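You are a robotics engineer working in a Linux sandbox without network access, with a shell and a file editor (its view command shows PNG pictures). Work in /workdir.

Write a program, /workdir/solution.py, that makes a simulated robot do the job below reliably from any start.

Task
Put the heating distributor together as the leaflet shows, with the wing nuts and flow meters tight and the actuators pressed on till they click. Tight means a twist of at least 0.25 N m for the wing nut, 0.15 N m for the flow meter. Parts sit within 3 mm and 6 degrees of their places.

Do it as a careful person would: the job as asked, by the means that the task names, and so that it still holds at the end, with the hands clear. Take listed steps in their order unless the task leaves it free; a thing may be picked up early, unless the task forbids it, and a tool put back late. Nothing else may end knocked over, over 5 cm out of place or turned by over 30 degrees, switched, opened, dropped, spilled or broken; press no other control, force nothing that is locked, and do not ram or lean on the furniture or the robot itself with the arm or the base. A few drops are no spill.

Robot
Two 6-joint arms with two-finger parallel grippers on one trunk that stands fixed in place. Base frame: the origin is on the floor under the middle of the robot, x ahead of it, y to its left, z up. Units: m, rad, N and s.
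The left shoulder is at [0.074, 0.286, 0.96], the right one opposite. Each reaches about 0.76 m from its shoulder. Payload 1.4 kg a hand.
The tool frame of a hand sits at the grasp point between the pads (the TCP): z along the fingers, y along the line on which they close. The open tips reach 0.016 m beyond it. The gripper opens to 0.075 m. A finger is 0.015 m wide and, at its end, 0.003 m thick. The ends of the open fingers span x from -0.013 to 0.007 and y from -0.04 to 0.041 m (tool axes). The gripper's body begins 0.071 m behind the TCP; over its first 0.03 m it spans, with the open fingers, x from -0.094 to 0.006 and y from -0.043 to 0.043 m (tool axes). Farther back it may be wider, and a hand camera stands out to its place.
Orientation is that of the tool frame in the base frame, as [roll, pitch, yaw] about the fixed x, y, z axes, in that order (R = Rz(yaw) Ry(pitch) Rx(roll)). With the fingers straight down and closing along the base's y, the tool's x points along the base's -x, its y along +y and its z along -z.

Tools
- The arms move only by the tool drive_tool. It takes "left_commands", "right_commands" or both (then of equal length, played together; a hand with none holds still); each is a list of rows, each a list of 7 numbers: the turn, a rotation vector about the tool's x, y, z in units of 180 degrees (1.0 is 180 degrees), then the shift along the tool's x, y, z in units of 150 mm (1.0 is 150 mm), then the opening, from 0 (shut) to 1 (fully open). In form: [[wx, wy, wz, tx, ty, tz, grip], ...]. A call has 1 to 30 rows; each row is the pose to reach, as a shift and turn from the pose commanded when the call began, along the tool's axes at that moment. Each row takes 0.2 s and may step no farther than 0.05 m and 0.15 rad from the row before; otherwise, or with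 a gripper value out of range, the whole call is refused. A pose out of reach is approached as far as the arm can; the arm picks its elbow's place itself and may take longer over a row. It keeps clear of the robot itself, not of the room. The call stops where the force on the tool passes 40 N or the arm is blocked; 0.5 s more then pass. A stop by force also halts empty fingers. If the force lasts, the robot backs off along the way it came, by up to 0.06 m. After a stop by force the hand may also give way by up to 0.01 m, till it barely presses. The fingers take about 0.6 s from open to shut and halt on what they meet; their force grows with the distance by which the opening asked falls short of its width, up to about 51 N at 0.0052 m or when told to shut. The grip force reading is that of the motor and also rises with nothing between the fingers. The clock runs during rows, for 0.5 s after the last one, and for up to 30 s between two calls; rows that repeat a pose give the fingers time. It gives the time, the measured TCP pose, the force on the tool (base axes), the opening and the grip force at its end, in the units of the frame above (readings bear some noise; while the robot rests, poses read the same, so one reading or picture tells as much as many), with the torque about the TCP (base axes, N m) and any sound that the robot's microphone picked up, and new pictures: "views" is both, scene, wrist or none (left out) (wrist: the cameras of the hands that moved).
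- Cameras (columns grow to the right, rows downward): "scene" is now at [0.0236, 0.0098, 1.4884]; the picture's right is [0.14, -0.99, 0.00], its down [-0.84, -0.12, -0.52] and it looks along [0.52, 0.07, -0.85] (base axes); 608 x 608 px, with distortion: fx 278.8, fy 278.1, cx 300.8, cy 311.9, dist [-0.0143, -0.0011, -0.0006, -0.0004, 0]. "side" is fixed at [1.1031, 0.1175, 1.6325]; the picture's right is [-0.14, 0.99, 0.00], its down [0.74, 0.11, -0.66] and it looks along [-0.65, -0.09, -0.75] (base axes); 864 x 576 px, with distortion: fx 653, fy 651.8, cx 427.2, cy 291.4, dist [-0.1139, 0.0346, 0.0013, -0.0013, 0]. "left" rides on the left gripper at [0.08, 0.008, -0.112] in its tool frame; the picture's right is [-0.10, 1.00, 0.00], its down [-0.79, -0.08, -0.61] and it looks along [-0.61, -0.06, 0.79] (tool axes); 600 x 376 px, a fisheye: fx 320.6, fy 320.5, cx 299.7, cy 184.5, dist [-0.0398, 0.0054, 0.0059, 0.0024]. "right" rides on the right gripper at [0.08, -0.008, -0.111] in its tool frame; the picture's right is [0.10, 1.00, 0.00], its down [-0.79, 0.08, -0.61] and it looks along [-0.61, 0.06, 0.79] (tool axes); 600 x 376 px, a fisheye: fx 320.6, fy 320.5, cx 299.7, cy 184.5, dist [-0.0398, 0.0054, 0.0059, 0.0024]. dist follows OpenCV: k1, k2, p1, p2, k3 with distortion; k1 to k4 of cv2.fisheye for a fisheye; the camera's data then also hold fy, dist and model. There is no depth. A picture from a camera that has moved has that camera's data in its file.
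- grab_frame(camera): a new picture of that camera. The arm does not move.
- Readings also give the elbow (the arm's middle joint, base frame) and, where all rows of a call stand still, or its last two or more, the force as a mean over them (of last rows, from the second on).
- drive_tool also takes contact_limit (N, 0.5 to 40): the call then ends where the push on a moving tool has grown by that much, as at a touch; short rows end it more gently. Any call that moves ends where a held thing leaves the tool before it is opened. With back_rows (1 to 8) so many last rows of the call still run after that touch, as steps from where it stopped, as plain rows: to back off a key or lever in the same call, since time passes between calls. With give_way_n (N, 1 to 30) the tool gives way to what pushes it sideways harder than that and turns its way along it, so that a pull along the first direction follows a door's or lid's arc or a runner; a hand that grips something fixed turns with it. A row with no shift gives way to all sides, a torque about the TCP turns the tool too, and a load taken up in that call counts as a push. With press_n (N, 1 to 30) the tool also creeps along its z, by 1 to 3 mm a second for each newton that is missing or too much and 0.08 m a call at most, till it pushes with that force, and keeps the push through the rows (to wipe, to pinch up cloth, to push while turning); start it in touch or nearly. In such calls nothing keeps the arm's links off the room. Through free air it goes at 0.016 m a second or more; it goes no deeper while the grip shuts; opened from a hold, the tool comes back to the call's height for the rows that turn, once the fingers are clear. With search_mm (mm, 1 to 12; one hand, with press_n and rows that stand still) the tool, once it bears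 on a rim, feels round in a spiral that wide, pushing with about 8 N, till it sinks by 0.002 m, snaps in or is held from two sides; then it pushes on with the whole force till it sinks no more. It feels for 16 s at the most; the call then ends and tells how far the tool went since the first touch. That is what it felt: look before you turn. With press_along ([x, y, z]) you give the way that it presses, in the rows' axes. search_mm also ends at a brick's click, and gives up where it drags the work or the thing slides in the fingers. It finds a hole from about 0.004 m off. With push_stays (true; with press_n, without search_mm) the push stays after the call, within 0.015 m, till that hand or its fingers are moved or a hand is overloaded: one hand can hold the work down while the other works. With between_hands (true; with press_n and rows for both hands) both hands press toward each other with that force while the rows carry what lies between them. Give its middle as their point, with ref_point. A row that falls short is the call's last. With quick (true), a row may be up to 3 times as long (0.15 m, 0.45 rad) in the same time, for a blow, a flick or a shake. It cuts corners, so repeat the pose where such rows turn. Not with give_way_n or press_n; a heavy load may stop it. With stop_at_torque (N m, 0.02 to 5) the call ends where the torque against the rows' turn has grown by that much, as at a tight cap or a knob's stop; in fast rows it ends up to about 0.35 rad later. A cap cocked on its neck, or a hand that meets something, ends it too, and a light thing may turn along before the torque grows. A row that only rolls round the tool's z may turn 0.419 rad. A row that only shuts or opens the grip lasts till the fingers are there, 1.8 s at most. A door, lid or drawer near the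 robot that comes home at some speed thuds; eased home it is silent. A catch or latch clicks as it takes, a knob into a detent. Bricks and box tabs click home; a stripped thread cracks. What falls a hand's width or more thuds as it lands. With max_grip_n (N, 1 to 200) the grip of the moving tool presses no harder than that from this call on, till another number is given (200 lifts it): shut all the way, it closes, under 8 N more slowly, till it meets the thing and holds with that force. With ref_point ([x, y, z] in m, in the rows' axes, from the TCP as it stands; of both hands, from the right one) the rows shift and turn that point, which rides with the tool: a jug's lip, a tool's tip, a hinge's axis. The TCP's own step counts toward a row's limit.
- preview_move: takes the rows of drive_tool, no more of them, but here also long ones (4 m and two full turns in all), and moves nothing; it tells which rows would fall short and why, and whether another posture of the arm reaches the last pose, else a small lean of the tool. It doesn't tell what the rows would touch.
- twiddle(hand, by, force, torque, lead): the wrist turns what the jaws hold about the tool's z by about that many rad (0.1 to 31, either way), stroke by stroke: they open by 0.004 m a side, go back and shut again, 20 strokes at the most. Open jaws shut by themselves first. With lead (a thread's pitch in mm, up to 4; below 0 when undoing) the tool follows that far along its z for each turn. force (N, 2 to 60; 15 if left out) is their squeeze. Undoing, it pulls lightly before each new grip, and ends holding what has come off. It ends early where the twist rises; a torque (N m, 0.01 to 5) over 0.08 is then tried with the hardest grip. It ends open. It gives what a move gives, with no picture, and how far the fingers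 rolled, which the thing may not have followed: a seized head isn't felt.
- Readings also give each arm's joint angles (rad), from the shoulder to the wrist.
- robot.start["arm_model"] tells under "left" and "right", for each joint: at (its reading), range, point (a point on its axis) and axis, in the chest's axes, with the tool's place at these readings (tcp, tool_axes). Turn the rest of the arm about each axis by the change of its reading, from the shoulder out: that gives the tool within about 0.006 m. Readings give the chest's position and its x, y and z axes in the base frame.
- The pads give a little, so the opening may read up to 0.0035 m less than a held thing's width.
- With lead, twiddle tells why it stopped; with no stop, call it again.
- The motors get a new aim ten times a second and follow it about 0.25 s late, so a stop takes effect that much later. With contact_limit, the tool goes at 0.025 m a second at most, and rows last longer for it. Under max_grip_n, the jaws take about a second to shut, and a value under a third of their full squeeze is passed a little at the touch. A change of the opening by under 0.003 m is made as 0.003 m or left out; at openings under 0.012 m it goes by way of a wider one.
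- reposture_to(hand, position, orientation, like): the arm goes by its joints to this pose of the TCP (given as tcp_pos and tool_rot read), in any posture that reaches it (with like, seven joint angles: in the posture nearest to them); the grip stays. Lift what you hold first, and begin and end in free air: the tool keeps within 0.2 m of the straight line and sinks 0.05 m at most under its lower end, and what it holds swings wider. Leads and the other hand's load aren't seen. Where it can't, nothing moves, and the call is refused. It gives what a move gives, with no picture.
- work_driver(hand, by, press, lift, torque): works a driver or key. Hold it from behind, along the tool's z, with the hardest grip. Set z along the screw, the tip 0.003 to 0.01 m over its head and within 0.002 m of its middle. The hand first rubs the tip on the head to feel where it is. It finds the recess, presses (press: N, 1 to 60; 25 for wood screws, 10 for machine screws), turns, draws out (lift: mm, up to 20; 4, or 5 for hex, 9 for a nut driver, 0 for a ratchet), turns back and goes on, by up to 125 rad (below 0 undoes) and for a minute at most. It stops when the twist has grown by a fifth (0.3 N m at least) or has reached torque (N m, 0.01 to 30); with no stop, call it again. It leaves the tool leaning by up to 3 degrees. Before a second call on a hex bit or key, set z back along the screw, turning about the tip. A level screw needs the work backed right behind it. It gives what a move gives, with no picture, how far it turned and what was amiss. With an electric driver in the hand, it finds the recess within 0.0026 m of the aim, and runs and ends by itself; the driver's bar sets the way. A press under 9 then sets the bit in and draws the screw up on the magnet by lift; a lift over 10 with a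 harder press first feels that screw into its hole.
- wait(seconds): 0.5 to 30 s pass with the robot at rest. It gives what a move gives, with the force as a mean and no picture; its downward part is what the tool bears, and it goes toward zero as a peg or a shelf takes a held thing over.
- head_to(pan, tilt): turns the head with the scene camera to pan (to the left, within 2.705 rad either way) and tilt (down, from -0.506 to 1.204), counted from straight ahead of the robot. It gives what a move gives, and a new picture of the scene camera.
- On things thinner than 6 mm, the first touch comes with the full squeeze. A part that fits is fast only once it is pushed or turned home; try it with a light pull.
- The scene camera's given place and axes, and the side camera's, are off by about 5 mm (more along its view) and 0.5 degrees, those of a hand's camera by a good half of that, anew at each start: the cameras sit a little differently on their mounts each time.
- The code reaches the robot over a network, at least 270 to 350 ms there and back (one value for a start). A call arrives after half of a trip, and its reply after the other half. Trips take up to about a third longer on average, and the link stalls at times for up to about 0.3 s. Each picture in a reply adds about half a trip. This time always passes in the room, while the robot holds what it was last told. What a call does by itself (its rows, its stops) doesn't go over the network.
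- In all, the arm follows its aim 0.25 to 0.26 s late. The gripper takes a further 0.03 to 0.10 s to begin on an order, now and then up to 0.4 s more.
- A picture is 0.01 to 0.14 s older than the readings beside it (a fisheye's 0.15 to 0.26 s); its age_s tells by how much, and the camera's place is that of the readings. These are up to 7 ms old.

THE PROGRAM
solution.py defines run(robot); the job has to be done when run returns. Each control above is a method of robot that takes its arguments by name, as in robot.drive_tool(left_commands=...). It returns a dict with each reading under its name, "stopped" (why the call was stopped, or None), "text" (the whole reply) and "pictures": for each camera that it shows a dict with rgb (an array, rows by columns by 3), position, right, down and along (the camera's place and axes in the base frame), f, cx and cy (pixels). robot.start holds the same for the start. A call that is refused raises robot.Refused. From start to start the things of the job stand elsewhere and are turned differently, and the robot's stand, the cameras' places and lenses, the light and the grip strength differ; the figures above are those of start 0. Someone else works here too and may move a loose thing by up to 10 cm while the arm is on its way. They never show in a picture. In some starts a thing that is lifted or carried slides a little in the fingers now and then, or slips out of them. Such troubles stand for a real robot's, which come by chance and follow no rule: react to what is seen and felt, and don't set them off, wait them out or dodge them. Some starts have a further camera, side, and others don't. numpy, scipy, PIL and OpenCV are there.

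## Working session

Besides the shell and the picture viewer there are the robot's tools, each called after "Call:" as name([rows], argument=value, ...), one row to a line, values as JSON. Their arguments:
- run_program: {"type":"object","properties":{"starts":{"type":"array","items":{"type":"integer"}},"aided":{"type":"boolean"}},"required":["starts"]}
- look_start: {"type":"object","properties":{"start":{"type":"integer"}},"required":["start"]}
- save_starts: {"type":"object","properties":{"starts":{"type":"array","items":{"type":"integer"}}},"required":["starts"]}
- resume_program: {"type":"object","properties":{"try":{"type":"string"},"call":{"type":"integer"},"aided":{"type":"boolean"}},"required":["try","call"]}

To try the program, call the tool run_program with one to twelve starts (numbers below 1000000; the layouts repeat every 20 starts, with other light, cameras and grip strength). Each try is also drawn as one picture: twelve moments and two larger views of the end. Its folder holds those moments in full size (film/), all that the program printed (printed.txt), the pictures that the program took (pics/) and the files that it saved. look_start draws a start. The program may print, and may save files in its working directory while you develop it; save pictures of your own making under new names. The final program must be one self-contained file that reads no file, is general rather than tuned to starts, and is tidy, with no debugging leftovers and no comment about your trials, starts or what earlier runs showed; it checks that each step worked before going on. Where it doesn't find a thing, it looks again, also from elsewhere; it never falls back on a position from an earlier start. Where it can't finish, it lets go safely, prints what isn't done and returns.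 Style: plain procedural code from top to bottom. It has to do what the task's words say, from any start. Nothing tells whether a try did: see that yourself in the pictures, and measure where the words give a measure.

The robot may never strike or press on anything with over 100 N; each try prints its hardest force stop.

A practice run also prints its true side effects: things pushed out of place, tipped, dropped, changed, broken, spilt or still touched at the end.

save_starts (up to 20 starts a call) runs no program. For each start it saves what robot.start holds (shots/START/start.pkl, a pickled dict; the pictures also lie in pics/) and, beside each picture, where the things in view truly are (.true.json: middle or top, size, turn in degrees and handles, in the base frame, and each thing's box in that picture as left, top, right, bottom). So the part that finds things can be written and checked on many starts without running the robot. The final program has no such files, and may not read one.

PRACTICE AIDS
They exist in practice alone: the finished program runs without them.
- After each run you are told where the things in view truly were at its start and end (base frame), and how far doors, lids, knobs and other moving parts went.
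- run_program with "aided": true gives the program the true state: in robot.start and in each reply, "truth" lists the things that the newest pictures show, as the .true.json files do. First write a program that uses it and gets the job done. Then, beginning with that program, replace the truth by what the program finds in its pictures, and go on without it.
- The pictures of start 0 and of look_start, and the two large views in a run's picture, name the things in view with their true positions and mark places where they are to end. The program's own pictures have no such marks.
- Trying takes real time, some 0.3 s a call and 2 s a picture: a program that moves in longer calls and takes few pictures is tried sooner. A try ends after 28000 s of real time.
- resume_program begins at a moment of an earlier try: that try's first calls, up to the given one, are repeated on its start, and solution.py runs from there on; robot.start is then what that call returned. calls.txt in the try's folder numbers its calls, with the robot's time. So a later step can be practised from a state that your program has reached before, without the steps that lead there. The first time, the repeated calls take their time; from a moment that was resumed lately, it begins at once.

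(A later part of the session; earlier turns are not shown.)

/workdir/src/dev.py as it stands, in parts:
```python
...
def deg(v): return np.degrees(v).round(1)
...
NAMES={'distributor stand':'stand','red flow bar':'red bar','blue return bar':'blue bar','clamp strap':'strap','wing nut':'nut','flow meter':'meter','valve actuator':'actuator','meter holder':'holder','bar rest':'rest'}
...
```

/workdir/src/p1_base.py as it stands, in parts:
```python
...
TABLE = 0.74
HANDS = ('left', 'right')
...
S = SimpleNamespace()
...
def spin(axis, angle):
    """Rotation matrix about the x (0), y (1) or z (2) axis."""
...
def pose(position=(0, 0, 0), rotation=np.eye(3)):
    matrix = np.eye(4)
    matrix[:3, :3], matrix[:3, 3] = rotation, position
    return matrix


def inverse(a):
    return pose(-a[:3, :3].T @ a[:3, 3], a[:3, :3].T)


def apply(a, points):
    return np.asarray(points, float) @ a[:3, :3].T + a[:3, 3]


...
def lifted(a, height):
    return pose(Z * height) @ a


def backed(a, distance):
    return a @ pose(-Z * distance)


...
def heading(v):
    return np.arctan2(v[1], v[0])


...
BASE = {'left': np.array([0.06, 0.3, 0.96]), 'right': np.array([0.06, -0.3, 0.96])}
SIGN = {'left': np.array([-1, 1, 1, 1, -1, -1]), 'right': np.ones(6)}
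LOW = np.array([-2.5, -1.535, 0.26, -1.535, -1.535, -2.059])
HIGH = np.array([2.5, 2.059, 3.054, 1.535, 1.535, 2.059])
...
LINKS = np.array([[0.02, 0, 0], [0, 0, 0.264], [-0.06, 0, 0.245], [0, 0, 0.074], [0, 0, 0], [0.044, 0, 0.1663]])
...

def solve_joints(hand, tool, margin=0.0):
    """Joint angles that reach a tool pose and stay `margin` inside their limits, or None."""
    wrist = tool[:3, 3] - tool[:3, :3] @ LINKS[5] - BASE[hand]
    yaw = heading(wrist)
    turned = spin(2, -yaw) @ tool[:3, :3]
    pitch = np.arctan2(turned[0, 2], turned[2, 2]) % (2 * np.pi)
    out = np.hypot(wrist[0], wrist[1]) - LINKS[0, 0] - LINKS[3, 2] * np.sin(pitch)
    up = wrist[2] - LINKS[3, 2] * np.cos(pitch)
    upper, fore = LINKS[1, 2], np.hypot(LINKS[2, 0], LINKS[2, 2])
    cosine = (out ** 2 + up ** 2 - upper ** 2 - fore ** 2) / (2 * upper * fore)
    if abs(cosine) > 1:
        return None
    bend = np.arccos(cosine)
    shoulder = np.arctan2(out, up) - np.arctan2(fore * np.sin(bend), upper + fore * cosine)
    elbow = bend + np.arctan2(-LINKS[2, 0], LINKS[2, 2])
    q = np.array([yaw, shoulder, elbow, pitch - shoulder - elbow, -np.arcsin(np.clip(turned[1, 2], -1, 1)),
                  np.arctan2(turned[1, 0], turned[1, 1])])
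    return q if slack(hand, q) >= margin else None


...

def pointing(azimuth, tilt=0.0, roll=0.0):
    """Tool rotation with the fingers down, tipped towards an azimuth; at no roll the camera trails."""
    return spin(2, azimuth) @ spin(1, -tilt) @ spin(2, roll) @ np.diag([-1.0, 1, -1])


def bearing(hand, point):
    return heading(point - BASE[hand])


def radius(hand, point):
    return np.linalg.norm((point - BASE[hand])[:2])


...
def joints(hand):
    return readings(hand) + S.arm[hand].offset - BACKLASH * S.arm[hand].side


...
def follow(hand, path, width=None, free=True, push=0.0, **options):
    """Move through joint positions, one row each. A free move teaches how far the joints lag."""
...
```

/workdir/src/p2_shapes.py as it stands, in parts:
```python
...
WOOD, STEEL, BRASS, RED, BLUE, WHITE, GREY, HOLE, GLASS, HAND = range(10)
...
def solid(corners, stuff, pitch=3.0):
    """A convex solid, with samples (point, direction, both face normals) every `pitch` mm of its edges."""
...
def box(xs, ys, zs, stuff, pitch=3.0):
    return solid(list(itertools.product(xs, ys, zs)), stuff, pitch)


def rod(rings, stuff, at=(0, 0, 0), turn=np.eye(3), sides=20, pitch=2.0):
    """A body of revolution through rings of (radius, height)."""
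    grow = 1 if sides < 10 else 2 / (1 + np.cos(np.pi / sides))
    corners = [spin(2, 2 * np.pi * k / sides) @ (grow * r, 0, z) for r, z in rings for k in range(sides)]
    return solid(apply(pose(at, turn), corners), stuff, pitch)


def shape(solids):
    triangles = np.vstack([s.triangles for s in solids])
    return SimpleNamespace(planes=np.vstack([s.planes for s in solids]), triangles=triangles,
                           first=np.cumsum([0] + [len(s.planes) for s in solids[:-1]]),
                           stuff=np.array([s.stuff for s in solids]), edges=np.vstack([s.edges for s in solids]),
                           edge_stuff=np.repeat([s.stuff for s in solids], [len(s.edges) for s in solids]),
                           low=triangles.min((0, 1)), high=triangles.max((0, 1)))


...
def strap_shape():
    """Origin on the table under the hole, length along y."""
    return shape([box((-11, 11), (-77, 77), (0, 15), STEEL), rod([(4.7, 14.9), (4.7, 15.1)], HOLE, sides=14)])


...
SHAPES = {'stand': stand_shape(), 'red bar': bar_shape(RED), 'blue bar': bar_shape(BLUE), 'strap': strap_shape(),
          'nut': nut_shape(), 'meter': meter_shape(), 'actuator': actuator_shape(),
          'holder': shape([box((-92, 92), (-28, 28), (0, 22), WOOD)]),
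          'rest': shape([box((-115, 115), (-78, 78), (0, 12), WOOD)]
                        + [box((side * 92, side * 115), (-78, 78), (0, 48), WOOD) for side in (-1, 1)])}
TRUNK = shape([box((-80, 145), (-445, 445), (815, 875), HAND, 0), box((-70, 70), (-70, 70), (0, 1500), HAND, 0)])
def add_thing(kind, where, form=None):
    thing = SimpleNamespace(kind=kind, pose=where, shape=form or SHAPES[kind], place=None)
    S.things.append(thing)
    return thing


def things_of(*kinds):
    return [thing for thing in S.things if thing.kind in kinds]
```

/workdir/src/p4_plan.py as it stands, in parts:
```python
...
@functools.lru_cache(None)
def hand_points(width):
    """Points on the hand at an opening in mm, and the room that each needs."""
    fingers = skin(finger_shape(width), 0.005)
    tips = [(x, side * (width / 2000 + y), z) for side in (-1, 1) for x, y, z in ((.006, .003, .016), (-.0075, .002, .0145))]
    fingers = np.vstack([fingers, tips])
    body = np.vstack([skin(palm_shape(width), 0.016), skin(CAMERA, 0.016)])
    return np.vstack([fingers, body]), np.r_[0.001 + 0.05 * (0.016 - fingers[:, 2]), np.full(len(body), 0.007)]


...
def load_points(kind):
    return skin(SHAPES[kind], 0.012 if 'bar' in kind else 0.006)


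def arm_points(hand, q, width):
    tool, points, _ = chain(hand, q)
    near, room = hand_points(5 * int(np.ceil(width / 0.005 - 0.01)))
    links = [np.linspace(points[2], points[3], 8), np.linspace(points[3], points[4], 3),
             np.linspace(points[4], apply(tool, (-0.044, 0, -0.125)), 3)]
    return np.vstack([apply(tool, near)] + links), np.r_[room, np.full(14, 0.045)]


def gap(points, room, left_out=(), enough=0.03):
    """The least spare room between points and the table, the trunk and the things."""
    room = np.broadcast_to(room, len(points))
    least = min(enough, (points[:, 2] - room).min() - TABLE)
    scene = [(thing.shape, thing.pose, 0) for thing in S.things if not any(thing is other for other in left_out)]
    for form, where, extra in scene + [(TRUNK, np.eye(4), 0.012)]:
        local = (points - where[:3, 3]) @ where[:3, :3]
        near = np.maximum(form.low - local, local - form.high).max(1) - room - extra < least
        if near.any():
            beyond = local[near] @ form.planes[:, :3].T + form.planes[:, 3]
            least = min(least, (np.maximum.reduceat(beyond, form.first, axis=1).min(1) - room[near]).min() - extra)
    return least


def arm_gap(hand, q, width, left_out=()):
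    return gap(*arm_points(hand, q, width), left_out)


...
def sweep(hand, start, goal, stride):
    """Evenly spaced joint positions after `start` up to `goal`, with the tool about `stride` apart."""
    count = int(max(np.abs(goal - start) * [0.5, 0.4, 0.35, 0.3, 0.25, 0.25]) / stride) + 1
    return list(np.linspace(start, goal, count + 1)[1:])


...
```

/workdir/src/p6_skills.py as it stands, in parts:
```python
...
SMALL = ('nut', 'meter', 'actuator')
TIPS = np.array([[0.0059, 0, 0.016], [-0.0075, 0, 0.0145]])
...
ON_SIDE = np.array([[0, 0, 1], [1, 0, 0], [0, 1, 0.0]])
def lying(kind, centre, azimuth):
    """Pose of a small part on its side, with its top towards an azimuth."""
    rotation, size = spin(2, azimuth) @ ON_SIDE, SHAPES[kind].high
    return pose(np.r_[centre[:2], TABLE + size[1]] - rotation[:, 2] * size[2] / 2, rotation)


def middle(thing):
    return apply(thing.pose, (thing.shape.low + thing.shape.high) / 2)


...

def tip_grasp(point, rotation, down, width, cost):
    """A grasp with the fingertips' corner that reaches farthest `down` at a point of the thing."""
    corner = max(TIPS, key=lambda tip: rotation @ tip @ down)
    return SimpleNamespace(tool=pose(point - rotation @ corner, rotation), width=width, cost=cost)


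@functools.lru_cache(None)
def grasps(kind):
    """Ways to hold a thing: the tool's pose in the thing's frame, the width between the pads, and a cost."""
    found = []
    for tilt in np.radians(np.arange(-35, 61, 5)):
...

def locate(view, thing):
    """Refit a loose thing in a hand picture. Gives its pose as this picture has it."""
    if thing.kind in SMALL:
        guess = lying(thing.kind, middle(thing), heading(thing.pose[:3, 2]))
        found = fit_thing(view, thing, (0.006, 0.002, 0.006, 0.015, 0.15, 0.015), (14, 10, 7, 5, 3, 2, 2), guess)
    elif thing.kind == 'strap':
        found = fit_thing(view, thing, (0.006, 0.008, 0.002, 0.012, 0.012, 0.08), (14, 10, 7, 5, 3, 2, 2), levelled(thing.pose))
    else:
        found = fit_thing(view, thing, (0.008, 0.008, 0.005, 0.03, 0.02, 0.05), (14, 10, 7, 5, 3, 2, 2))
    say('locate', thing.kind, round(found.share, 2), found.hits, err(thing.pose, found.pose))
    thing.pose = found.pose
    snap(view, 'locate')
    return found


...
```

View /workdir/v/a.png

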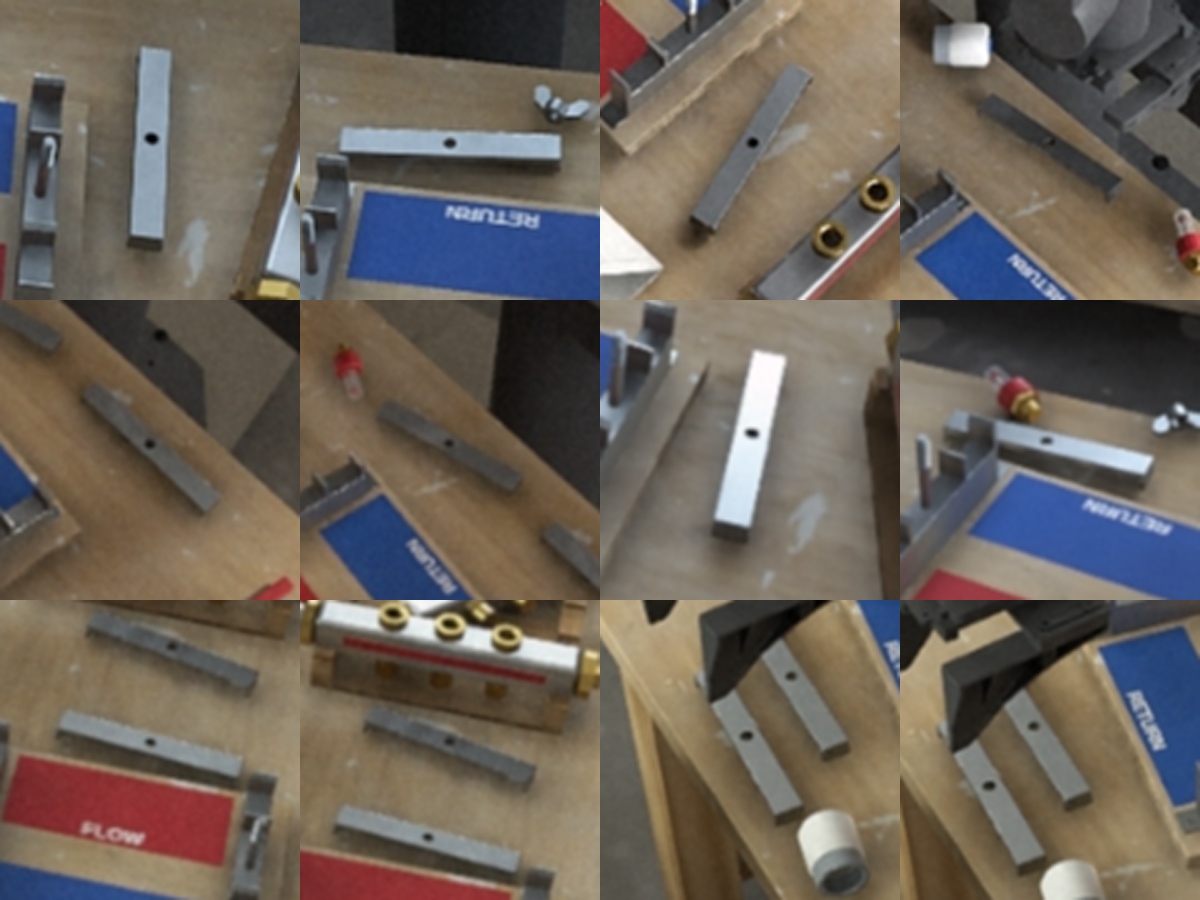

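```bash
cd /workdir; python3 - <<'E'
s=open('src/p1_base.py').read()
a=s.index("def solve_joints("); b=s.index("def pointing(")
s=s[:a]+'''def solve_many(hand, tools):
    """Joint angles for an array of tool poses; a pose out of reach gets a straight elbow."""
    rotation = tools[..., :3, :3]
    wrist = tools[..., :3, 3] - rotation @ LINKS[5] - BASE[hand]
    yaw = np.arctan2(wrist[..., 1], wrist[..., 0])
    ahead = np.cos(yaw) * rotation[..., 0, 2] + np.sin(yaw) * rotation[..., 1, 2]
    aside = np.cos(yaw)[..., None] * rotation[..., 1, :] - np.sin(yaw)[..., None] * rotation[..., 0, :]
    pitch = np.arctan2(ahead, rotation[..., 2, 2]) % (2 * np.pi)
    out = np.hypot(wrist[..., 0], wrist[..., 1]) - LINKS[0, 0] - LINKS[3, 2] * np.sin(pitch)
    up = wrist[..., 2] - LINKS[3, 2] * np.cos(pitch)
    upper, fore = LINKS[1, 2], np.hypot(LINKS[2, 0], LINKS[2, 2])
    bend = np.arccos(np.clip((out ** 2 + up ** 2 - upper ** 2 - fore ** 2) / (2 * upper * fore), -1, 1))
    shoulder = np.arctan2(out, up) - np.arctan2(fore * np.sin(bend), upper + fore * np.cos(bend))
    elbow = bend + np.arctan2(-LINKS[2, 0], LINKS[2, 2])
    return np.stack([yaw, shoulder, elbow, pitch - shoulder - elbow, -np.arcsin(np.clip(aside[..., 2], -1, 1)),
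                     np.arctan2(aside[..., 0], aside[..., 1])], -1)


def solve_joints(hand, tool, margin=0.0):
    """Joint angles that reach a tool pose and stay `margin` inside their limits, or None."""
    q = solve_many(hand, tool)
    return q if slack(hand, q) >= margin else None


def slack(hand, q):
    """How far the joints are from their limits, as the motors read them."""
    read = q - S.arm[hand].offset
    return np.minimum(read - LOW, HIGH - read).min(-1)


'''+s[b:]
s=s.replace("LOW = np.array([-2.5, -1.535, 0.26,","LOW = np.array([-2.5, -1.535, 0.33,")
open('src/p1_base.py','w').write(s)
s=open('src/p2_shapes.py').read()
s=s.replace("""    return shape([box((-11, 11), (-77, 77), (0, 15), STEEL), rod([(4.7, 14.9), (4.7, 15.1)], HOLE, sides=14)])""",
"""    lips = [box((-11, 11), (side * 73.5, side * 77), (0, 11), STEEL) for side in (-1, 1)]
    return shape([box((-11, 11), (-77, 77), (11, 15), STEEL), rod([(4.7, 14.9), (4.7, 15.1)], HOLE, sides=14)] + lips)""")
open('src/p2_shapes.py','w').write(s)
s=open('src/p6_skills.py').read()
a=s.index("def tip_grasp("); b=s.index("def locate(view")
plan=s[:a]+'''def tip_grasp(point, rotation, width, cost, frame=np.eye(3)):
    """A grasp with the fingertips' lowest corner at a point; `frame` is the thing's rotation as it lies."""
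    corner = min(TIPS, key=lambda tip: (rotation @ tip)[2])
    return SimpleNamespace(tool=pose(rotation=frame.T) @ pose(point - rotation @ corner, rotation), width=width, cost=cost)


@functools.lru_cache(None)
def grasps(kind):
    """Ways to hold a thing: the tool's pose in the thing's frame, the width between the pads, and a cost."""
    found = []
    for tilt, turn in itertools.product(np.radians(np.arange(-45, 61, 5)), (0, np.pi)):
        if 'bar' in kind:
            found.append(tip_grasp(np.array([-0.012, 0, -0.01]), pointing(turn, tilt), 0.034, abs(tilt)))
            for skew in (-0.25, 0, 0.25):
                rotation = pointing(turn + np.pi / 2 + skew, tilt)
                point = Z * 0.0175 + 0.003 * np.sign(tilt + 0.1) * spin(2, turn + np.pi / 2 + skew)[0:3, 0]
                found.append(tip_grasp(point, rotation, 0.027, 3.5 + 2 * abs(tilt) + 3 * abs(skew)))
        elif kind == 'strap':
            rotation = pointing(turn + np.pi / 2, tilt)
            found.append(tip_grasp(Z * 0.003 + 0.01 * rotation[1, 2] * Y, rotation, 0.022, 0.5 * abs(tilt)))
        else:
            along, depth, width = {'nut': (0.017, 0.007, 0.042), 'meter': (0.027, 0.009, 0.026),
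                                   'actuator': (0.033, 0.01, 0.04)}[kind]
            found.append(tip_grasp(np.array([along, 0, -depth]), pointing(turn, tilt), width, 0, ON_SIDE))
    return [grasp for grasp in found if spare(SHAPES[kind], apply(grasp.tool, hand_points(clear_width(grasp))[0]),
                                              hand_points(clear_width(grasp))[1]) > -0.0015]


def clear_width(grasp):
    return min(0.075, grasp.width + 0.018)


def resting(kind, centre, azimuth):
    """Pose of a thing laid down on the table."""
    if kind in SMALL:
        return lying(kind, centre, azimuth)
    return pose(np.r_[centre[:2], TABLE - SHAPES[kind].low[2]], spin(2, azimuth))


def room_for(hand, grasp, thing, where, width):
    """Spare room for the arm that takes or leaves a thing at a pose."""
    tool = where @ grasp.tool
    least = 1.0
    for stage in (tool, backed(tool, 0.035), lifted(tool, 0.035)):
        least = min(least, arm_gap(hand, solve_many(hand, stage), width, [thing]))
        if least < -0.001:
            break
    return least


def plan_carry(thing, goals):
    """The first step of the cheapest way to bring a thing to one of the goals, laying it down between grasps."""
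    stops = [resting(thing.kind, spot, azimuth) for spot in free_spots(thing)
             for azimuth in np.arange(0, 2 * np.pi, np.pi / 6)]
    poses, ends = np.array([thing.pose] + goals + stops), slice(1, 1 + len(goals))
    ways = list(itertools.product(HANDS, grasps(thing.kind)))
    cost = np.empty((len(poses), len(ways)))
    for k, (hand, grasp) in enumerate(ways):
        tools = poses @ grasp.tool
        margin = np.minimum(slack(hand, solve_many(hand, tools)), slack(hand, solve_many(hand, lifted(tools, 0.035))))
        cost[:, k] = np.where(margin > 0.08, 2 + grasp.cost / 2 + np.maximum(0, 0.4 - margin) / 0.3, np.inf)
        lowest = apply(grasp.tool, hand_points(0.05)[0]) @ poses[-1, 2, :3] + poses[-1, 2, 3] - hand_points(0.05)[1]
        cost[ends.stop:, k] += np.inf if lowest.min() < TABLE - 0.001 else 0
    checked, fits = set(), {}
    for _ in range(3000):
        total, steps = np.r_[0, np.full(len(poses) - 1, np.inf)], []
        for _ in range(3):
            taken = total[:, None] + cost
            source = taken.argmin(0)
            laid = taken[source, range(len(ways))] + cost
            way = laid.argmin(1)
            total = laid[range(len(poses)), way]
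            steps.append((total[ends].copy(), source, way))
            total[:ends.stop] = np.inf
        last = min(range(3), key=lambda n: steps[n][0].min())
        if not np.isfinite(steps[last][0].min()):
            return None
        at, used = 1 + steps[last][0].argmin(), []
        for _, source, way in steps[last::-1]:
            used += [(at, way[at]), (source[way[at]], way[at])]
            at = source[way[at]]
        if checked.issuperset(used):
            hand, grasp = ways[used[-1][1]]
            return SimpleNamespace(hand=hand, grasp=grasp, goal=poses[used[-2][0]], steps=last + 1, cost=steps[last][0].min())
        for at, k in set(used) - checked:
            checked.add((at, k))
            if at >= ends.stop and at not in fits:
                fits[at] = lies_free(thing, poses[at])
                cost[at] += 0 if fits[at] else np.inf
            if np.isfinite(cost[at, k]):
                hand, grasp = ways[k]
                width = grasp.width + 0.005 if 0 < at < ends.stop else clear_width(grasp)
                room = room_for(hand, grasp, thing, poses[at], width)
                cost[at, k] += np.inf if room < -0.001 else 0.5 * (room < 0.0005)
    return None


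'''
open('src/p6_carry.py','w').write(plan)
open('src/p7_skills.py','w').write(s[b:])
import os; os.remove('src/p6_skills.py')
s=open('src/p4_plan.py').read()
s=s.replace('''@functools.lru_cache(None)
def hand_points(width):
    """Points on the hand at an opening in mm, and the room that each needs."""
''','''def hand_points(width):
    """Points on the hand at an opening, and the room that each needs."""
    return hand_points_mm(3 * int(np.ceil(width / 0.003 - 0.01)))


@functools.lru_cache(None)
def hand_points_mm(width):
''').replace("hand_points(5 * int(np.ceil(width / 0.005 - 0.01)))","hand_points(width)")
a=s.index("def gap("); b=s.index("def arm_gap(")
s=s[:a]+'''def spare(form, points, room, enough=0.03):
    """The least spare room between a shape and points in its frame."""
    near = np.maximum(form.low - points, points - form.high).max(1) - room < enough
    if not near.any():
        return enough
    beyond = points[near] @ form.planes[:, :3].T + form.planes[:, 3]
    return min(enough, (np.maximum.reduceat(beyond, form.first, axis=1).min(1) - room[near]).min())


def gap(points, room, left_out=(), enough=0.03):
    """The least spare room between points and the table, the trunk and the things."""
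    room = np.broadcast_to(room, len(points))
    least = min((points[:, 2] - room).min() - TABLE, spare(TRUNK, points, room + 0.012, enough))
    low, high = points.min(0) - room.max() - enough, points.max(0) + room.max() + enough
    for thing in S.things:
        corners = apply(thing.pose, thing.shape.corners)
        if (corners.max(0) > low).all() and (corners.min(0) < high).all() and not any(thing is other for other in left_out):
            least = spare(thing.shape, (points - thing.pose[:3, 3]) @ thing.pose[:3, :3], room, least)
    return least


def lies_free(thing, where):
    """Whether a thing can be laid down at a pose."""
    points = apply(where, load_points(thing.kind))
    feet = points[points[:, 2] < TABLE + 0.012]
    return on_table(feet).all() and gap(points + Z * np.clip(TABLE + 0.013 - points[:, 2:], 0, 1), 0.012, [thing]) > 0


def on_table(points):
    return (points[:, 0] > S.edge[0]) & (points[:, 1] < S.edge[1]) & (points[:, 1] > S.edge[2])


def free_spots(thing):
    """Places on the table, near an arm, with nothing close by."""
    spots = np.array(list(itertools.product(np.arange(0.22, 0.66, 0.025), np.arange(-0.5, 0.7, 0.035), [TABLE + 0.03])))
    return [spot for spot in spots[on_table(spots - 0.01 * X)] if min(radius(hand, spot) for hand in HANDS) < 0.58
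            and gap(spot[None] - 0.0001 * Z, 0.029, [thing]) > 0]


'''+s[b:]
open('src/p4_plan.py','w').write(s)
s=open('src/p2_shapes.py').read()
s=s.replace("""    triangles = np.vstack([s.triangles for s in solids])
""","""    triangles = np.vstack([s.triangles for s in solids])
    low, high = triangles.min((0, 1)), triangles.max((0, 1))
""").replace("low=triangles.min((0, 1)), high=triangles.max((0, 1)))","low=low, high=high, corners=np.array(list(itertools.product(*zip(low, high)))))")
open('src/p2_shapes.py','w').write(s)
E
cat > e1.py <<'E'
def world_from(T):
    for t in T:
        k=NAMES.get(t['name']); c=np.array(t['centre']); yaw=np.radians(t['yaw']); R=spin(2,yaw); flat=pose([c[0],c[1],TABLE],R)
        if k in('stand','strap','holder','rest'): add_thing(k,flat)
        elif k and 'bar' in k: add_thing(k,pose(c+R@[0.02,0,0.004],R))
        elif k: add_thing(k,lying(k,c,yaw-np.pi/2))
        elif t['name']=='distributor leaflet': add_thing('leaflet',flat,shape([solid([(x,y,z) for x in(-215,215) for y,z in((-95,0),(80,255),(100,255),(100,0))],WHITE,0)]))
        elif 'leaflet' not in t['name']: add_thing('other',flat,shape([box(np.array([-500,500])*t['size'][0],np.array([-500,500])*t['size'][1],(0,1000*(t['foot_top_z'][1]-TABLE)),WHITE,0)]))
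    if not things_of('rest'):
        a,b=things_of('red bar')[0].pose,things_of('blue bar')[0].pose
        add_thing('rest',pose(np.r_[a[:2,3]+a[:2,1]*.044,TABLE],a[:3,:3]))
    st=things_of('stand')[0].pose
    S.edge=[min(middle(t)[0] for t in things_of(*SMALL,'strap'))-0.015,things_of('rest')[0].pose[1,3],st[1,3]-0.45]
def from_truth():
    seen={}
    def note():
        for t in S.reply['truth']: seen[t['name'],tuple(t['centre'])]=t
    note()
    for h in HANDS:
        side=1 if h=='left' else -1
        follow(h,sweep(h,joints(h),np.array([1.3*side,-0.3,1.9,1.1,0,0]),0.035))
    for pan in (-0.5,0.9,0.2):
        S.reply=S.robot.head_to(pan=pan,tilt=1.0); note()
    world_from(seen.values())
E
cat > pl.py <<'E'
from off import *
import json
exec(open('e1.py').read())
def tr(s):
    th={}
    for f in sorted(glob.glob(f'shots/{s}/pics/*.true.json')):
        for t in json.load(open(f))['things']: th[(t['name'],tuple(t['centre']))]=t
    return list(th.values())
def world(s):
    S.things=[]; S.arm={h:SimpleNamespace(offset=np.zeros(6),load=None,width=.075) for h in HANDS}; S.random=np.random.default_rng(0); world_from(tr(s))
def turns(p,n): return [pose(p,spin(2,2*np.pi*k/n)) for k in range(n)]
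def jobs():
    yield 'red bar',[turns((0,.055,.0615),1)]
    yield 'blue bar',[turns((0,-.055,.0615),1)]
    yield 'strap',[turns((x,0,.068),2) for x in(-.1055,.1055)]
    yield 'nut',[turns((x,0,.103),24) for x in(-.1055,.1055)]
    yield 'meter',[turns((x,.055,.084),24) for x in(-.05,0,.05)]
    yield 'actuator',[turns((x,-.055,.08),24) for x in(-.05,0,.05)]
if __name__=='__main__':
  for s in map(int,sys.argv[1:]):
    world(s); st=things_of('stand')[0]; row=[]; t0=time.time()
    for kind,places in jobs():
        places.sort(key=lambda p:-min(radius(h,(st.pose@p[0])[:3,3]) for h in HANDS))
        for th,pl in zip(things_of(kind),places):
            goals=[st.pose@p for p in pl]; txt=''
            for i in range(4):
                p=plan_carry(th,goals)
                if p is None: txt+='X'; th.pose=goals[0]; break
                tl=(p.goal@p.grasp.tool)[2,2]
                txt+=p.hand[0]+('B' if p.grasp.width==.027 else ''); th.pose=p.goal
                if p.steps==1: txt+='%.0f'%np.degrees(np.arccos(-tl)); break
            row.append(kind[0]+':'+txt)
    print(s,' '.join(row),'%.0fs'%(time.time()-t0),flush=True)
E
(timeout 550 python3 pl.py 5 0 1 2 3 4 6 7 8 10 > v/p1.txt 2>&1 &  timeout 550 python3 pl.py 11 12 13 14 15 16 17 18 19 > v/p2.txt 2>&1; wait); cat v/p1.txt v/p2.txt
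```

```text
5 r:l15 b:lB40 s:X s:l0 n:ll60 n:r90 m:ll55 m:X m:ll55 a:ll55 a:ll55 a:lr65 8s
0 r:lB35 b:l10 s:X s:l15 n:r60 n:l60 m:rl55 m:r60 m:r65 a:rl40 a:r65 a:rl55 3s
1 r:lB15 b:lB35 s:r15 s:l10 n:r75 n:l80 m:r85 m:r80 m:r75 a:rl55 a:r55 a:X 2s
2 r:l5 b:llB25 s:l25 s:l10 n:X n:rl60 m:r55 m:rl55 m:r80 a:rl55 a:X a:rl55 7s
3 r:l10 b:l20 s:l10 s:l10 n:r75 n:l50 m:X m:rl55 m:ll55 a:rl55 a:rl55 a:rl55 3s
4 r:lB20 b:lB5 s:X s:l20 n:rl60 n:r70 m:l70 m:X m:X a:rl55 a:rl55 a:rl60 5s
6 r:lB20 b:l10 s:l20 s:l10 n:r70 n:l65 m:l40 m:X m:ll55 a:rl55 a:l60 a:rl55 3s
7 r:lB45 b:l25 s:X s:l25 n:X n:r80 m:rl55 m:ll55 m:rl55 a:rl55 a:X a:rl55 2s
8 r:llB50 b:l30 s:X s:l50 n:r80 n:l80 m:rl55 m:r55 m:X a:r55 a:X a:r80 2s
10 r:l5 b:l20 s:l10 s:l5 n:X n:rl60 m:l55 m:ll55 m:ll55 a:X a:l40 a:rl55 10s
11 r:l5 b:llB40 s:l40 s:l20 n:X n:r90 m:l55 m:ll55 m:r60 a:X a:rl55 a:ll55 3s
12 r:l5 b:ll10 s:X s:l0 n:X n:r45 m:l40 m:r55 m:rl65 a:l55 a:ll55 a:r35 3s
13 r:l30 b:l30 s:l15 s:l10 n:l80 n:l60 m:rl55 m:l55 m:rl55 a:r90 a:r60 a:rl55 3s
14 r:l35 b:l5 s:l15 s:l10 n:l55 n:r75 m:rl55 m:ll55 m:rl55 a:r40 a:rl55 a:r90 3s
15 r:lB35 b:X s:l30 s:l25 n:ll60 n:rl60 m:rl55 m:r70 m:ll55 a:r85 a:r60 a:rl55 13s
16 r:llB25 b:llB50 s:l45 s:l35 n:r65 n:X m:r85 m:rl55 m:r80 a:rl55 a:rl55 a:rl55 2s
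17 r:l35 b:l10 s:l20 s:l10 n:r70 n:r85 m:ll55 m:rl55 m:X a:rl40 a:rl55 a:X 3s
18 r:lB45 b:lB60 s:l35 s:l20 n:ll60 n:ll60 m:rl60 m:ll55 m:ll55 a:l60 a:l80 a:l85 10s
19 r:lB40 b:l10 s:l40 s:l20 n:ll60 n:r80 m:X m:rl55 m:X a:X a:r70 a:r75 4s
```

```bash
cd /workdir; python3 - <<'E'
s=open('pl.py').read()
s=s.replace("if p is None: txt+='X';","if p is None: txt+='X'; why(s,th,goals);")
s=s.replace("if __name__","""def why(s,th,goals):
    def cnt(P,w):
        ik=ok=0; best=-1
        for h in HANDS:
            for g in grasps(th.kind):
                for Q in P:
                    T=Q@g.tool
                    if min(slack(h,solve_many(h,T)),slack(h,solve_many(h,lifted(T,.035))))>.08:
                        ik+=1; r=room_for(h,g,th,Q,g.width+w); ok+=r>-.001; best=max(best,r)
        return ik,int(ok),round(best*1000,1)
    c=middle(th); h=min(HANDS,key=lambda h:radius(h,c)); ax=th.pose[:3,2 if th.kind in SMALL else 1 if th.kind=='strap' else 0]
    print('   why',s,th.kind,c[:2],h,'r%.2f'%radius(h,c),'rel %.0f'%(((deg(heading(ax)-bearing(h,c)))+180)%360-180),'start',cnt([th.pose],.018),'goal',cnt(goals,.005),'r%.2f'%min(radius(h,goals[0][:3,3]) for h in HANDS),len(free_spots(th)))
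if __name__""")
open('pl.py','w').write(s)
E
(timeout 550 python3 pl.py 5 0 1 2 3 4 6 7 8 10 > v/p1.txt 2>&1 &  timeout 550 python3 pl.py 11 12 13 14 15 16 17 18 19 > v/p2.txt 2>&1; wait); cat v/p1.txt v/p2.txt | grep why
```

```text
   why 5 strap [0.46  0.556] left r0.47 rel 162 start (13, 0, np.float64(-2.8)) goal (30, 30, np.float64(7.1)) r0.41 118
   why 5 meter [0.323 0.08 ] left r0.34 rel 125 start (41, 0, np.float64(-8.8)) goal (128, 35, np.float64(10.2)) r0.44 144
   why 0 strap [0.463 0.238] left r0.41 rel -172 start (16, 0, np.float64(-1.6)) goal (30, 30, np.float64(7.5)) r0.54 92
   why 1 actuator [ 0.68   -0.3289] right r0.62 rel -84 start (0, 0, -1000) goal (209, 46, np.float64(16.2)) r0.55 148
   why 2 nut [ 0.626 -0.022] right r0.63 rel 65 start (0, 0, -1000) goal (192, 143, np.float64(21.8)) r0.54 65
   why 2 actuator [ 0.571  -0.1129] right r0.54 rel -85 start (4, 0, np.float64(-7.8)) goal (139, 15, np.float64(6.6)) r0.55 87
   why 3 meter [0.62 0.01] left r0.63 rel 125 start (2, 0, np.float64(-10.8)) goal (212, 54, np.float64(15.2)) r0.51 121
   why 4 strap [0.367 0.215] left r0.32 rel -68 start (37, 24, np.float64(2.0)) goal (0, 0, -1000) r0.62 87
   why 4 meter [0.676 0.017] left r0.68 rel 49 start (3, 0, np.float64(-11.5)) goal (206, 102, np.float64(15.2)) r0.54 116
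   why 4 meter [ 0.662 -0.031] right r0.66 rel -105 start (0, 0, -1000) goal (217, 139, np.float64(16.5)) r0.49 116
   why 6 meter [0.597 0.029] left r0.60 rel -29 start (7, 0, np.float64(-9.0)) goal (145, 28, np.float64(10.2)) r0.54 164
   why 7 strap [0.556 0.287] left r0.50 rel -176 start (12, 0, np.float64(-6.2)) goal (12, 12, np.float64(7.5)) r0.65 69
   why 7 nut [ 0.797 -0.209] right r0.74 rel 22 start (0, 0, -1000) goal (173, 109, np.float64(24.4)) r0.65 77
   why 7 actuator [ 0.7029 -0.117 ] right r0.67 rel -34 start (2, 0, np.float64(-5.5)) goal (206, 80, np.float64(13.4)) r0.54 103
   why 8 strap [0.541 0.173] left r0.50 rel 19 start (13, 0, np.float64(-10.2)) goal (20, 20, np.float64(7.1)) r0.56 100
   why 8 meter [ 0.728 -0.141] right r0.69 rel -146 start (1, 0, np.float64(-19.3)) goal (174, 35, np.float64(10.2)) r0.61 135
   why 8 actuator [ 0.7969 -0.354 ] right r0.74 rel -16 start (0, 0, -1000) goal (216, 85, np.float64(13.4)) r0.53 137
   why 10 nut [ 0.712 -0.099] right r0.68 rel 101 start (0, 0, -1000) goal (219, 178, np.float64(25.2)) r0.46 89
   why 10 actuator [0.6311 0.148 ] left r0.59 rel -167 start (8, 0, np.float64(-7.6)) goal (235, 173, np.float64(18.5)) r0.39 108
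   why 11 nut [ 0.491 -0.06 ] right r0.49 rel 153 start (21, 0, np.float64(-4.3)) goal (184, 130, np.float64(21.8)) r0.60 80
   why 11 actuator [ 0.663  -0.2229] right r0.61 rel -92 start (0, 0, -1000) goal (140, 9, np.float64(13.4)) r0.62 108
   why 12 strap [0.505 0.273] left r0.45 rel -2 start (15, 9, np.float64(2.0)) goal (0, 0, -1000) r0.56 109
   why 12 nut [0.308 0.261] left r0.25 rel 165 start (18, 0, np.float64(-6.1)) goal (171, 84, np.float64(24.0)) r0.56 125
   why 15 blue bar [0.6088 0.5129] left r0.59 rel -5 start (2, 2, np.float64(5.9)) goal (55, 52, 30.0) r0.50 34
   why 16 nut [ 0.761 -0.217] right r0.71 rel 170 start (2, 0, np.float64(-22.3)) goal (102, 79, np.float64(24.4)) r0.59 65
   why 17 meter [ 0.669 -0.197] right r0.62 rel 58 start (2, 0, np.float64(-6.6)) goal (142, 27, np.float64(10.2)) r0.52 140
   why 17 actuator [ 0.616  -0.3061] right r0.56 rel 96 start (0, 0, -1000) goal (221, 67, np.float64(15.0)) r0.41 152
   why 19 meter [ 0.686 -0.113] right r0.65 rel -100 start (0, 0, -1000) goal (159, 24, np.float64(10.2)) r0.63 60
   why 19 meter [0.725 0.049] left r0.71 rel 170 start (1, 0, np.float64(-43.7)) goal (132, 22, np.float64(10.2)) r0.60 66
   why 19 actuator [ 0.7579 -0.243 ] right r0.70 rel 24 start (1, 0, np.float64(-13.3)) goal (213, 166, np.float64(18.5)) r0.53 66
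```

```bash
cd /workdir; python3 - <<'E'
import cv2,numpy as np,json,glob
ims=[]
for s in (10,12,14,15,19,2):
    im=cv2.imread(f'shots/{s}/pics/000_side.png'); T=json.load(open(f'shots/{s}/pics/000_side.true.json'))['things']
    for t in T:
        if 'rest' in t['name'] or 'bar' in t['name']: print(s,t['name'],t['centre'],t['size'],t['yaw'],t['tilt'],t['foot_top_z'])
    t=[t for t in T if 'red flow' in t['name']][0]
    l,tp,r,bt=t['box']; cx,cy=int((l+r)/2)+20,int((tp+bt)/2)
    ims.append(cv2.resize(cv2.getRectSubPix(im,(260,240),(cx,cy)),None,fx=2,fy=2,interpolation=cv2.INTER_CUBIC))
cv2.imwrite('v/a.png',np.vstack([np.hstack(ims[i:i+3]) for i in range(0,len(ims),3)]))
from pl import tr
for s in range(20):
    for t in tr(s):
        if 'rest' in t['name']: print(s,t['centre'],t['size'],t['yaw'])
E
```

```text
10 red flow bar [0.419, 0.445, 0.788] [0.31, 0.042, 0.076] 0.0 0 [0.75, 0.826]
10 blue return bar [0.474, 0.616, 0.778] [0.31, 0.042, 0.076] -2.0 0 [0.74, 0.816]
12 red flow bar [0.466, 0.466, 0.788] [0.31, 0.042, 0.076] 0.0 0 [0.75, 0.826]
12 blue return bar [0.528, 0.618, 0.76] [0.31, 0.042, 0.076] -130.0 93 [0.728, 0.792]
14 red flow bar [0.461, 0.383, 0.788] [0.31, 0.042, 0.076] 0.0 0 [0.75, 0.826]
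14 blue return bar [0.461, 0.553, 0.778] [0.31, 0.042, 0.076] 177.0 0 [0.74, 0.816]
15 red flow bar [0.508, 0.393, 0.788] [0.31, 0.042, 0.076] -13.0 0 [0.75, 0.826]
15 blue return bar [0.609, 0.513, 0.765] [0.31, 0.042, 0.076] 16.0 73 [0.728, 0.802]
19 red flow bar [0.557, 0.362, 0.788] [0.31, 0.042, 0.076] 0.0 0 [0.75, 0.826]
19 blue return bar [0.525, 0.486, 0.782] [0.31, 0.042, 0.076] 160.0 3 [0.735, 0.83]
19 bar rest [0.574, 0.406, 0.76] [0.23, 0.144, 0.04] 0.0 0 [0.74, 0.78]
2 red flow bar [0.502, 0.423, 0.788] [0.31, 0.042, 0.076] -10.0 0 [0.75, 0.826]
2 blue return bar [0.517, 0.51, 0.788] [0.31, 0.042, 0.076] -10.0 0 [0.75, 0.826]
7 [0.505, 0.434, 0.76] [0.23, 0.144, 0.04] 3.0
9 [0.472, 0.396, 0.76] [0.23, 0.144, 0.04] 12.0
16 [0.555, 0.435, 0.76] [0.23, 0.144, 0.04] -17.0
19 [0.574, 0.406, 0.76] [0.23, 0.144, 0.04] 0.0
```

View /workdir/v/a.png

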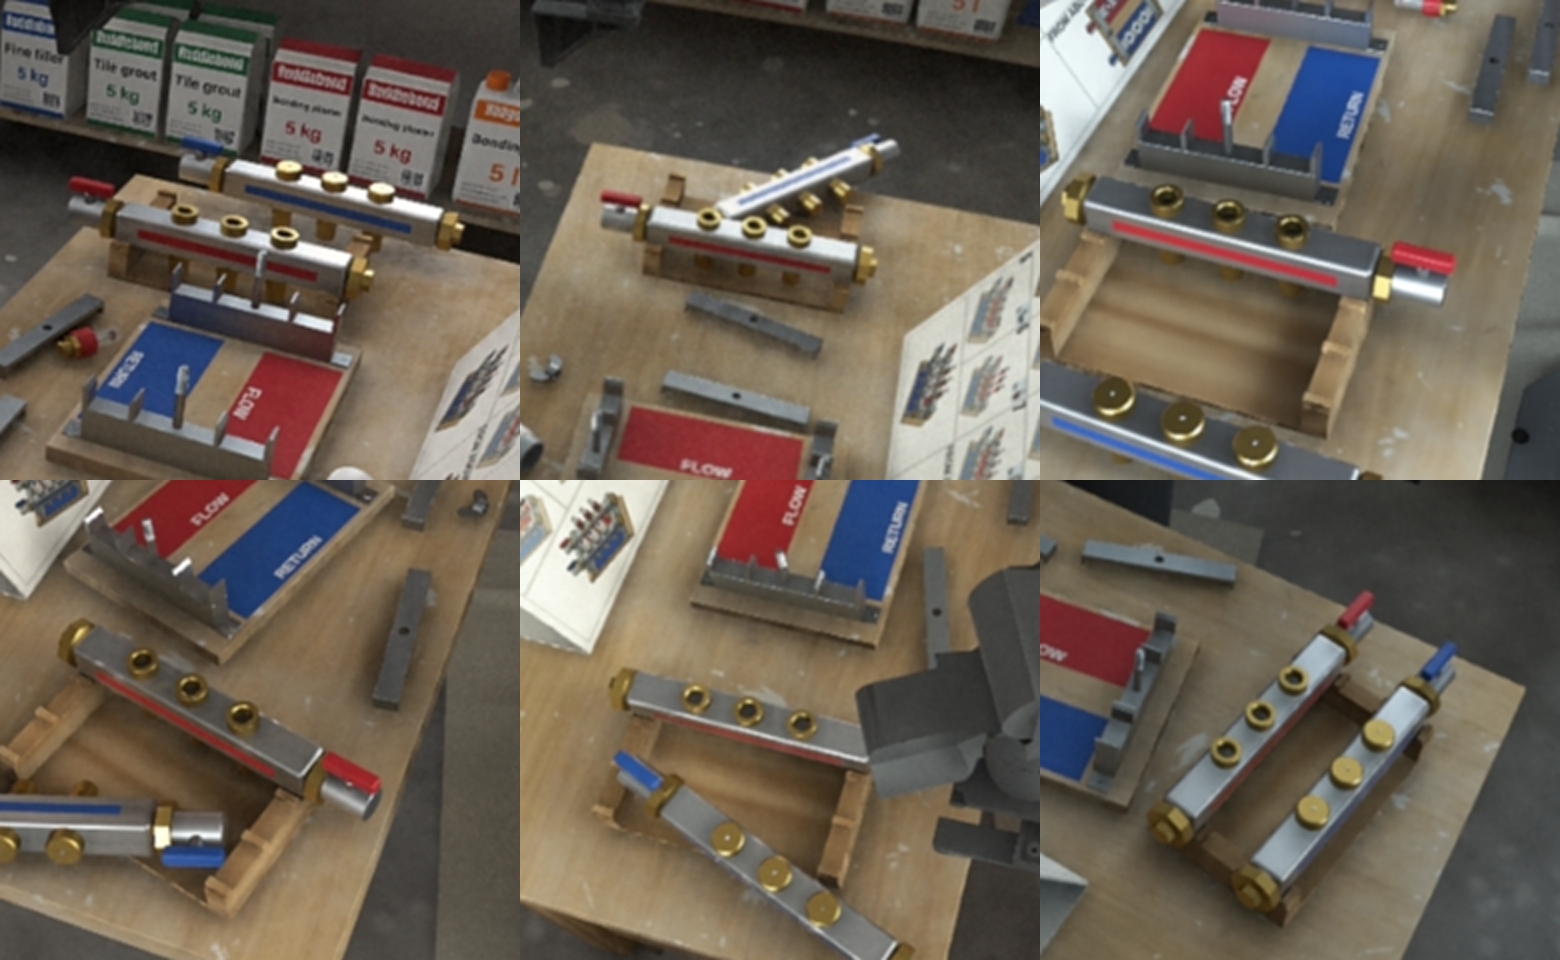

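```bash
cd /workdir; python3 - <<'E'
s=open('src/p2_shapes.py').read()
a=s.index("          'rest': shape("); b=s.index("TRUNK =")
s=s[:a]+"""          'rest': shape([box((-115, 115), (-72, 72), (0, 8), WOOD)]
                        + [box((side * 95, side * 115), (-72, 72), (0, 37), WOOD) for side in (-1, 1)])}
"""+s[b:]
open('src/p2_shapes.py','w').write(s)
s=open('src/p6_carry.py').read()
s=s.replace("""            found.append(tip_grasp(Z * 0.003 + 0.01 * rotation[1, 2] * Y, rotation, 0.022, 0.5 * abs(tilt)))
""","""            for along in (-0.045, 0, 0.045):
                point = np.array([0, along + 0.008 * rotation[1, 2], 0.004])
                found.append(tip_grasp(point, rotation, 0.022, 0.5 * abs(tilt) + 30 * abs(along)))
""")
s=s.replace("""pointing(turn, tilt), width, 0, ON_SIDE))
""","""pointing(turn, tilt), width, 0, ON_SIDE))
            length = SHAPES[kind].high[2]
            if tilt >= 0:
                point = np.array([length / 2, 0, -0.006]) + 0.003 * pointing(turn + np.pi / 2, tilt)[:, 2] * [1, 1, 0]
                found.append(tip_grasp(point, pointing(turn + np.pi / 2, tilt), length, 1.5, ON_SIDE))
""")
s=s.replace("""    poses, ends = np.array([thing.pose] + goals + stops), slice(1, 1 + len(goals))
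""","""    skews = np.array([0] if 'bar' in thing.kind else [0, 0.25, -0.25, 0.5, -0.5, 0.7, -0.7])
    starts = [turned_about(thing.pose, middle(thing), skew) for skew in skews]
    poses, ends = np.array(starts + goals + stops), slice(len(starts), len(starts) + len(goals))
""")
s=s.replace("np.r_[0, np.full(len(poses) - 1, np.inf)], []","np.r_[3 * np.abs(skews), np.full(len(poses) - len(skews), np.inf)], []")
s=s.replace("at, used = 1 + steps","at, used = ends.start + steps")
s=s.replace("""return SimpleNamespace(hand=hand, grasp=grasp, goal=poses[used[-2][0]], steps=last + 1, cost=steps[last][0].min())""",
"""return SimpleNamespace(hand=hand, grasp=grasp, skew=skews[at], goal=poses[used[-2][0]], steps=last + 1)""")
s=s.replace("""                width = grasp.width + 0.005 if 0 < at < ends.stop else clear_width(grasp)
                room = room_for(hand, grasp, thing, poses[at], width)
""","""                width = grasp.width + 0.005 if ends.start <= at < ends.stop else clear_width(grasp)
                if 0 < at < ends.start:
                    width = width_round(thing, poses[at] @ grasp.tool)
                room = room_for(hand, grasp, thing, poses[at], width) if width <= 0.075 else -1
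""")
s=s.replace("""def resting(""","""def width_round(thing, tool):
    \"\"\"The opening that fits round a thing which lies askew between the fingers.\"\"\"
    points = apply(inverse(tool) @ thing.pose, load_points(thing.kind))
    between = (points[:, 0] < 0.012) & (points[:, 0] > 0.7 * points[:, 2] - 0.025) & (points[:, 2] < 0.021)
    return 2 * np.abs(points[between, 1]).max(initial=0) + 0.012


def turned_about(where, centre, angle):
    return pose(centre, spin(2, angle)) @ pose(-centre) @ where


def resting(""")
open('src/p6_carry.py','w').write(s)
s=open('pl.py').read()
s=s.replace("txt+=p.hand[0]+","txt+=p.hand[0]+('~' if p.skew else '')+('E' if p.grasp.cost==1.5 else '')+")
open('pl.py','w').write(s)
E
(timeout 550 python3 pl.py 5 0 1 2 3 4 6 7 8 10 > v/p1.txt 2>&1 &  timeout 550 python3 pl.py 11 12 13 14 15 16 17 18 19 > v/p2.txt 2>&1; wait); cat v/p1.txt v/p2.txt | sed 's/np.float64//g'
```

```text
5 r:l15 b:lB40 s:l~l5 s:l0 n:l~80 n:r90 m:ll55 m:r~El55 m:ll55 a:l~85 a:ll55 a:lr65 9s
0 r:lB35 b:l10 s:l~45 s:l15 n:r60 n:l60 m:r~55 m:r60 m:r65 a:rl40 a:r65 a:rl55 3s
1 r:lB15 b:lB35 s:r15 s:l10 n:r75 n:l80 m:r85 m:r80 m:r75 a:r~55 a:r55 a:rEl55 3s
2 r:l5 b:llB25 s:l25 s:l10 n:rEl60 n:r~90 m:r55 m:l~40 m:r80 a:rl55 a:r~l55 a:rl55 5s
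3 r:l10 b:l20 s:l10 s:l10 n:r75 n:l50 m:r~l55 m:rl55 m:l~65 a:r~l55 a:r~75 a:l~35 5s
   why 4 strap [0.367 0.215] left r0.32 rel -68 start (111, 73, (3.0)) goal (0, 0, -1000) r0.62 89
   why 4 meter [0.676 0.017] left r0.68 rel 49 start (4, 0, (-11.5)) goal (507, 102, (15.2)) r0.54 118
4 r:lB20 b:lB5 s:X s:l20 n:rl60 n:r70 m:l70 m:X m:rEr55 a:rl55 a:rl55 a:rl60 9s
6 r:lB20 b:l10 s:l20 s:l10 n:r70 n:l65 m:l40 m:r~El55 m:ll55 a:rl55 a:l60 a:l~35 5s
   why 7 nut [ 0.797 -0.209] right r0.74 rel 22 start (0, 0, -1000) goal (580, 109, (24.4)) r0.65 77
7 r:lB45 b:l25 s:lr45 s:l25 n:X n:r~75 m:rl55 m:ll60 m:rl55 a:rl55 a:r~l55 a:r~60 6s
   why 8 meter [ 0.728 -0.141] right r0.69 rel -146 start (1, 0, (-19.3)) goal (594, 35, (10.2)) r0.61 137
   why 8 actuator [ 0.7969 -0.354 ] right r0.74 rel -16 start (0, 0, -1000) goal (424, 87, (13.4)) r0.53 139
8 r:llB50 b:l30 s:ll30 s:r40 n:r80 n:l80 m:r~55 m:r55 m:X a:r55 a:X a:r80 6s
   why 10 actuator [0.6311 0.148 ] left r0.59 rel -167 start (8, 0, (-7.6)) goal (454, 172, (18.5)) r0.39 108
10 r:l5 b:l20 s:l10 s:l5 n:r~El40 n:l~65 m:l55 m:ll55 m:l~55 a:X a:l40 a:rl55 12s
11 r:l5 b:llB40 s:l40 s:l20 n:l~50 n:r90 m:l55 m:l~55 m:r~65 a:rEl55 a:rl55 a:ll55 4s
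   why 12 strap [0.505 0.273] left r0.45 rel -2 start (43, 27, (3.0)) goal (2, 0, (-6.6)) r0.56 109
12 r:l5 b:ll10 s:X s:l0 n:l~60 n:r45 m:l40 m:r55 m:rl65 a:l55 a:l~75 a:r35 6s
13 r:l30 b:l30 s:l15 s:l10 n:l80 n:l60 m:rl55 m:l55 m:rl55 a:r90 a:r60 a:r~80 4s
14 r:l35 b:l5 s:l15 s:l10 n:l55 n:r75 m:r~65 m:ll55 m:rl55 a:r40 a:rl55 a:r90 5s
15 r:lB35 b:ll0 s:l30 s:l25 n:l~85 n:r~75 m:rl55 m:r70 m:ll55 a:r85 a:r60 a:rl55 4s
   why 16 nut [ 0.761 -0.217] right r0.71 rel 170 start (2, 0, (-22.3)) goal (334, 80, (24.4)) r0.59 67
16 r:llB25 b:llB50 s:l45 s:l35 n:r65 n:X m:r85 m:rl55 m:r80 a:rl55 a:rl55 a:rl55 4s
17 r:l35 b:l10 s:l20 s:l10 n:r70 n:r85 m:l~60 m:rl55 m:r~l55 a:r~75 a:r~75 a:r~75 4s
18 r:lB45 b:lB60 s:l35 s:l20 n:ll60 n:r~90 m:rl60 m:ll55 m:ll55 a:l60 a:l~70 a:l85 8s
   why 19 meter [0.725 0.049] left r0.71 rel 170 start (1, 0, (-43.7)) goal (473, 22, (10.2)) r0.60 66
19 r:lB40 b:l10 s:l40 s:l20 n:r~70 n:r80 m:rEl55 m:rl55 m:X a:r~l55 a:r70 a:r75 4s
```

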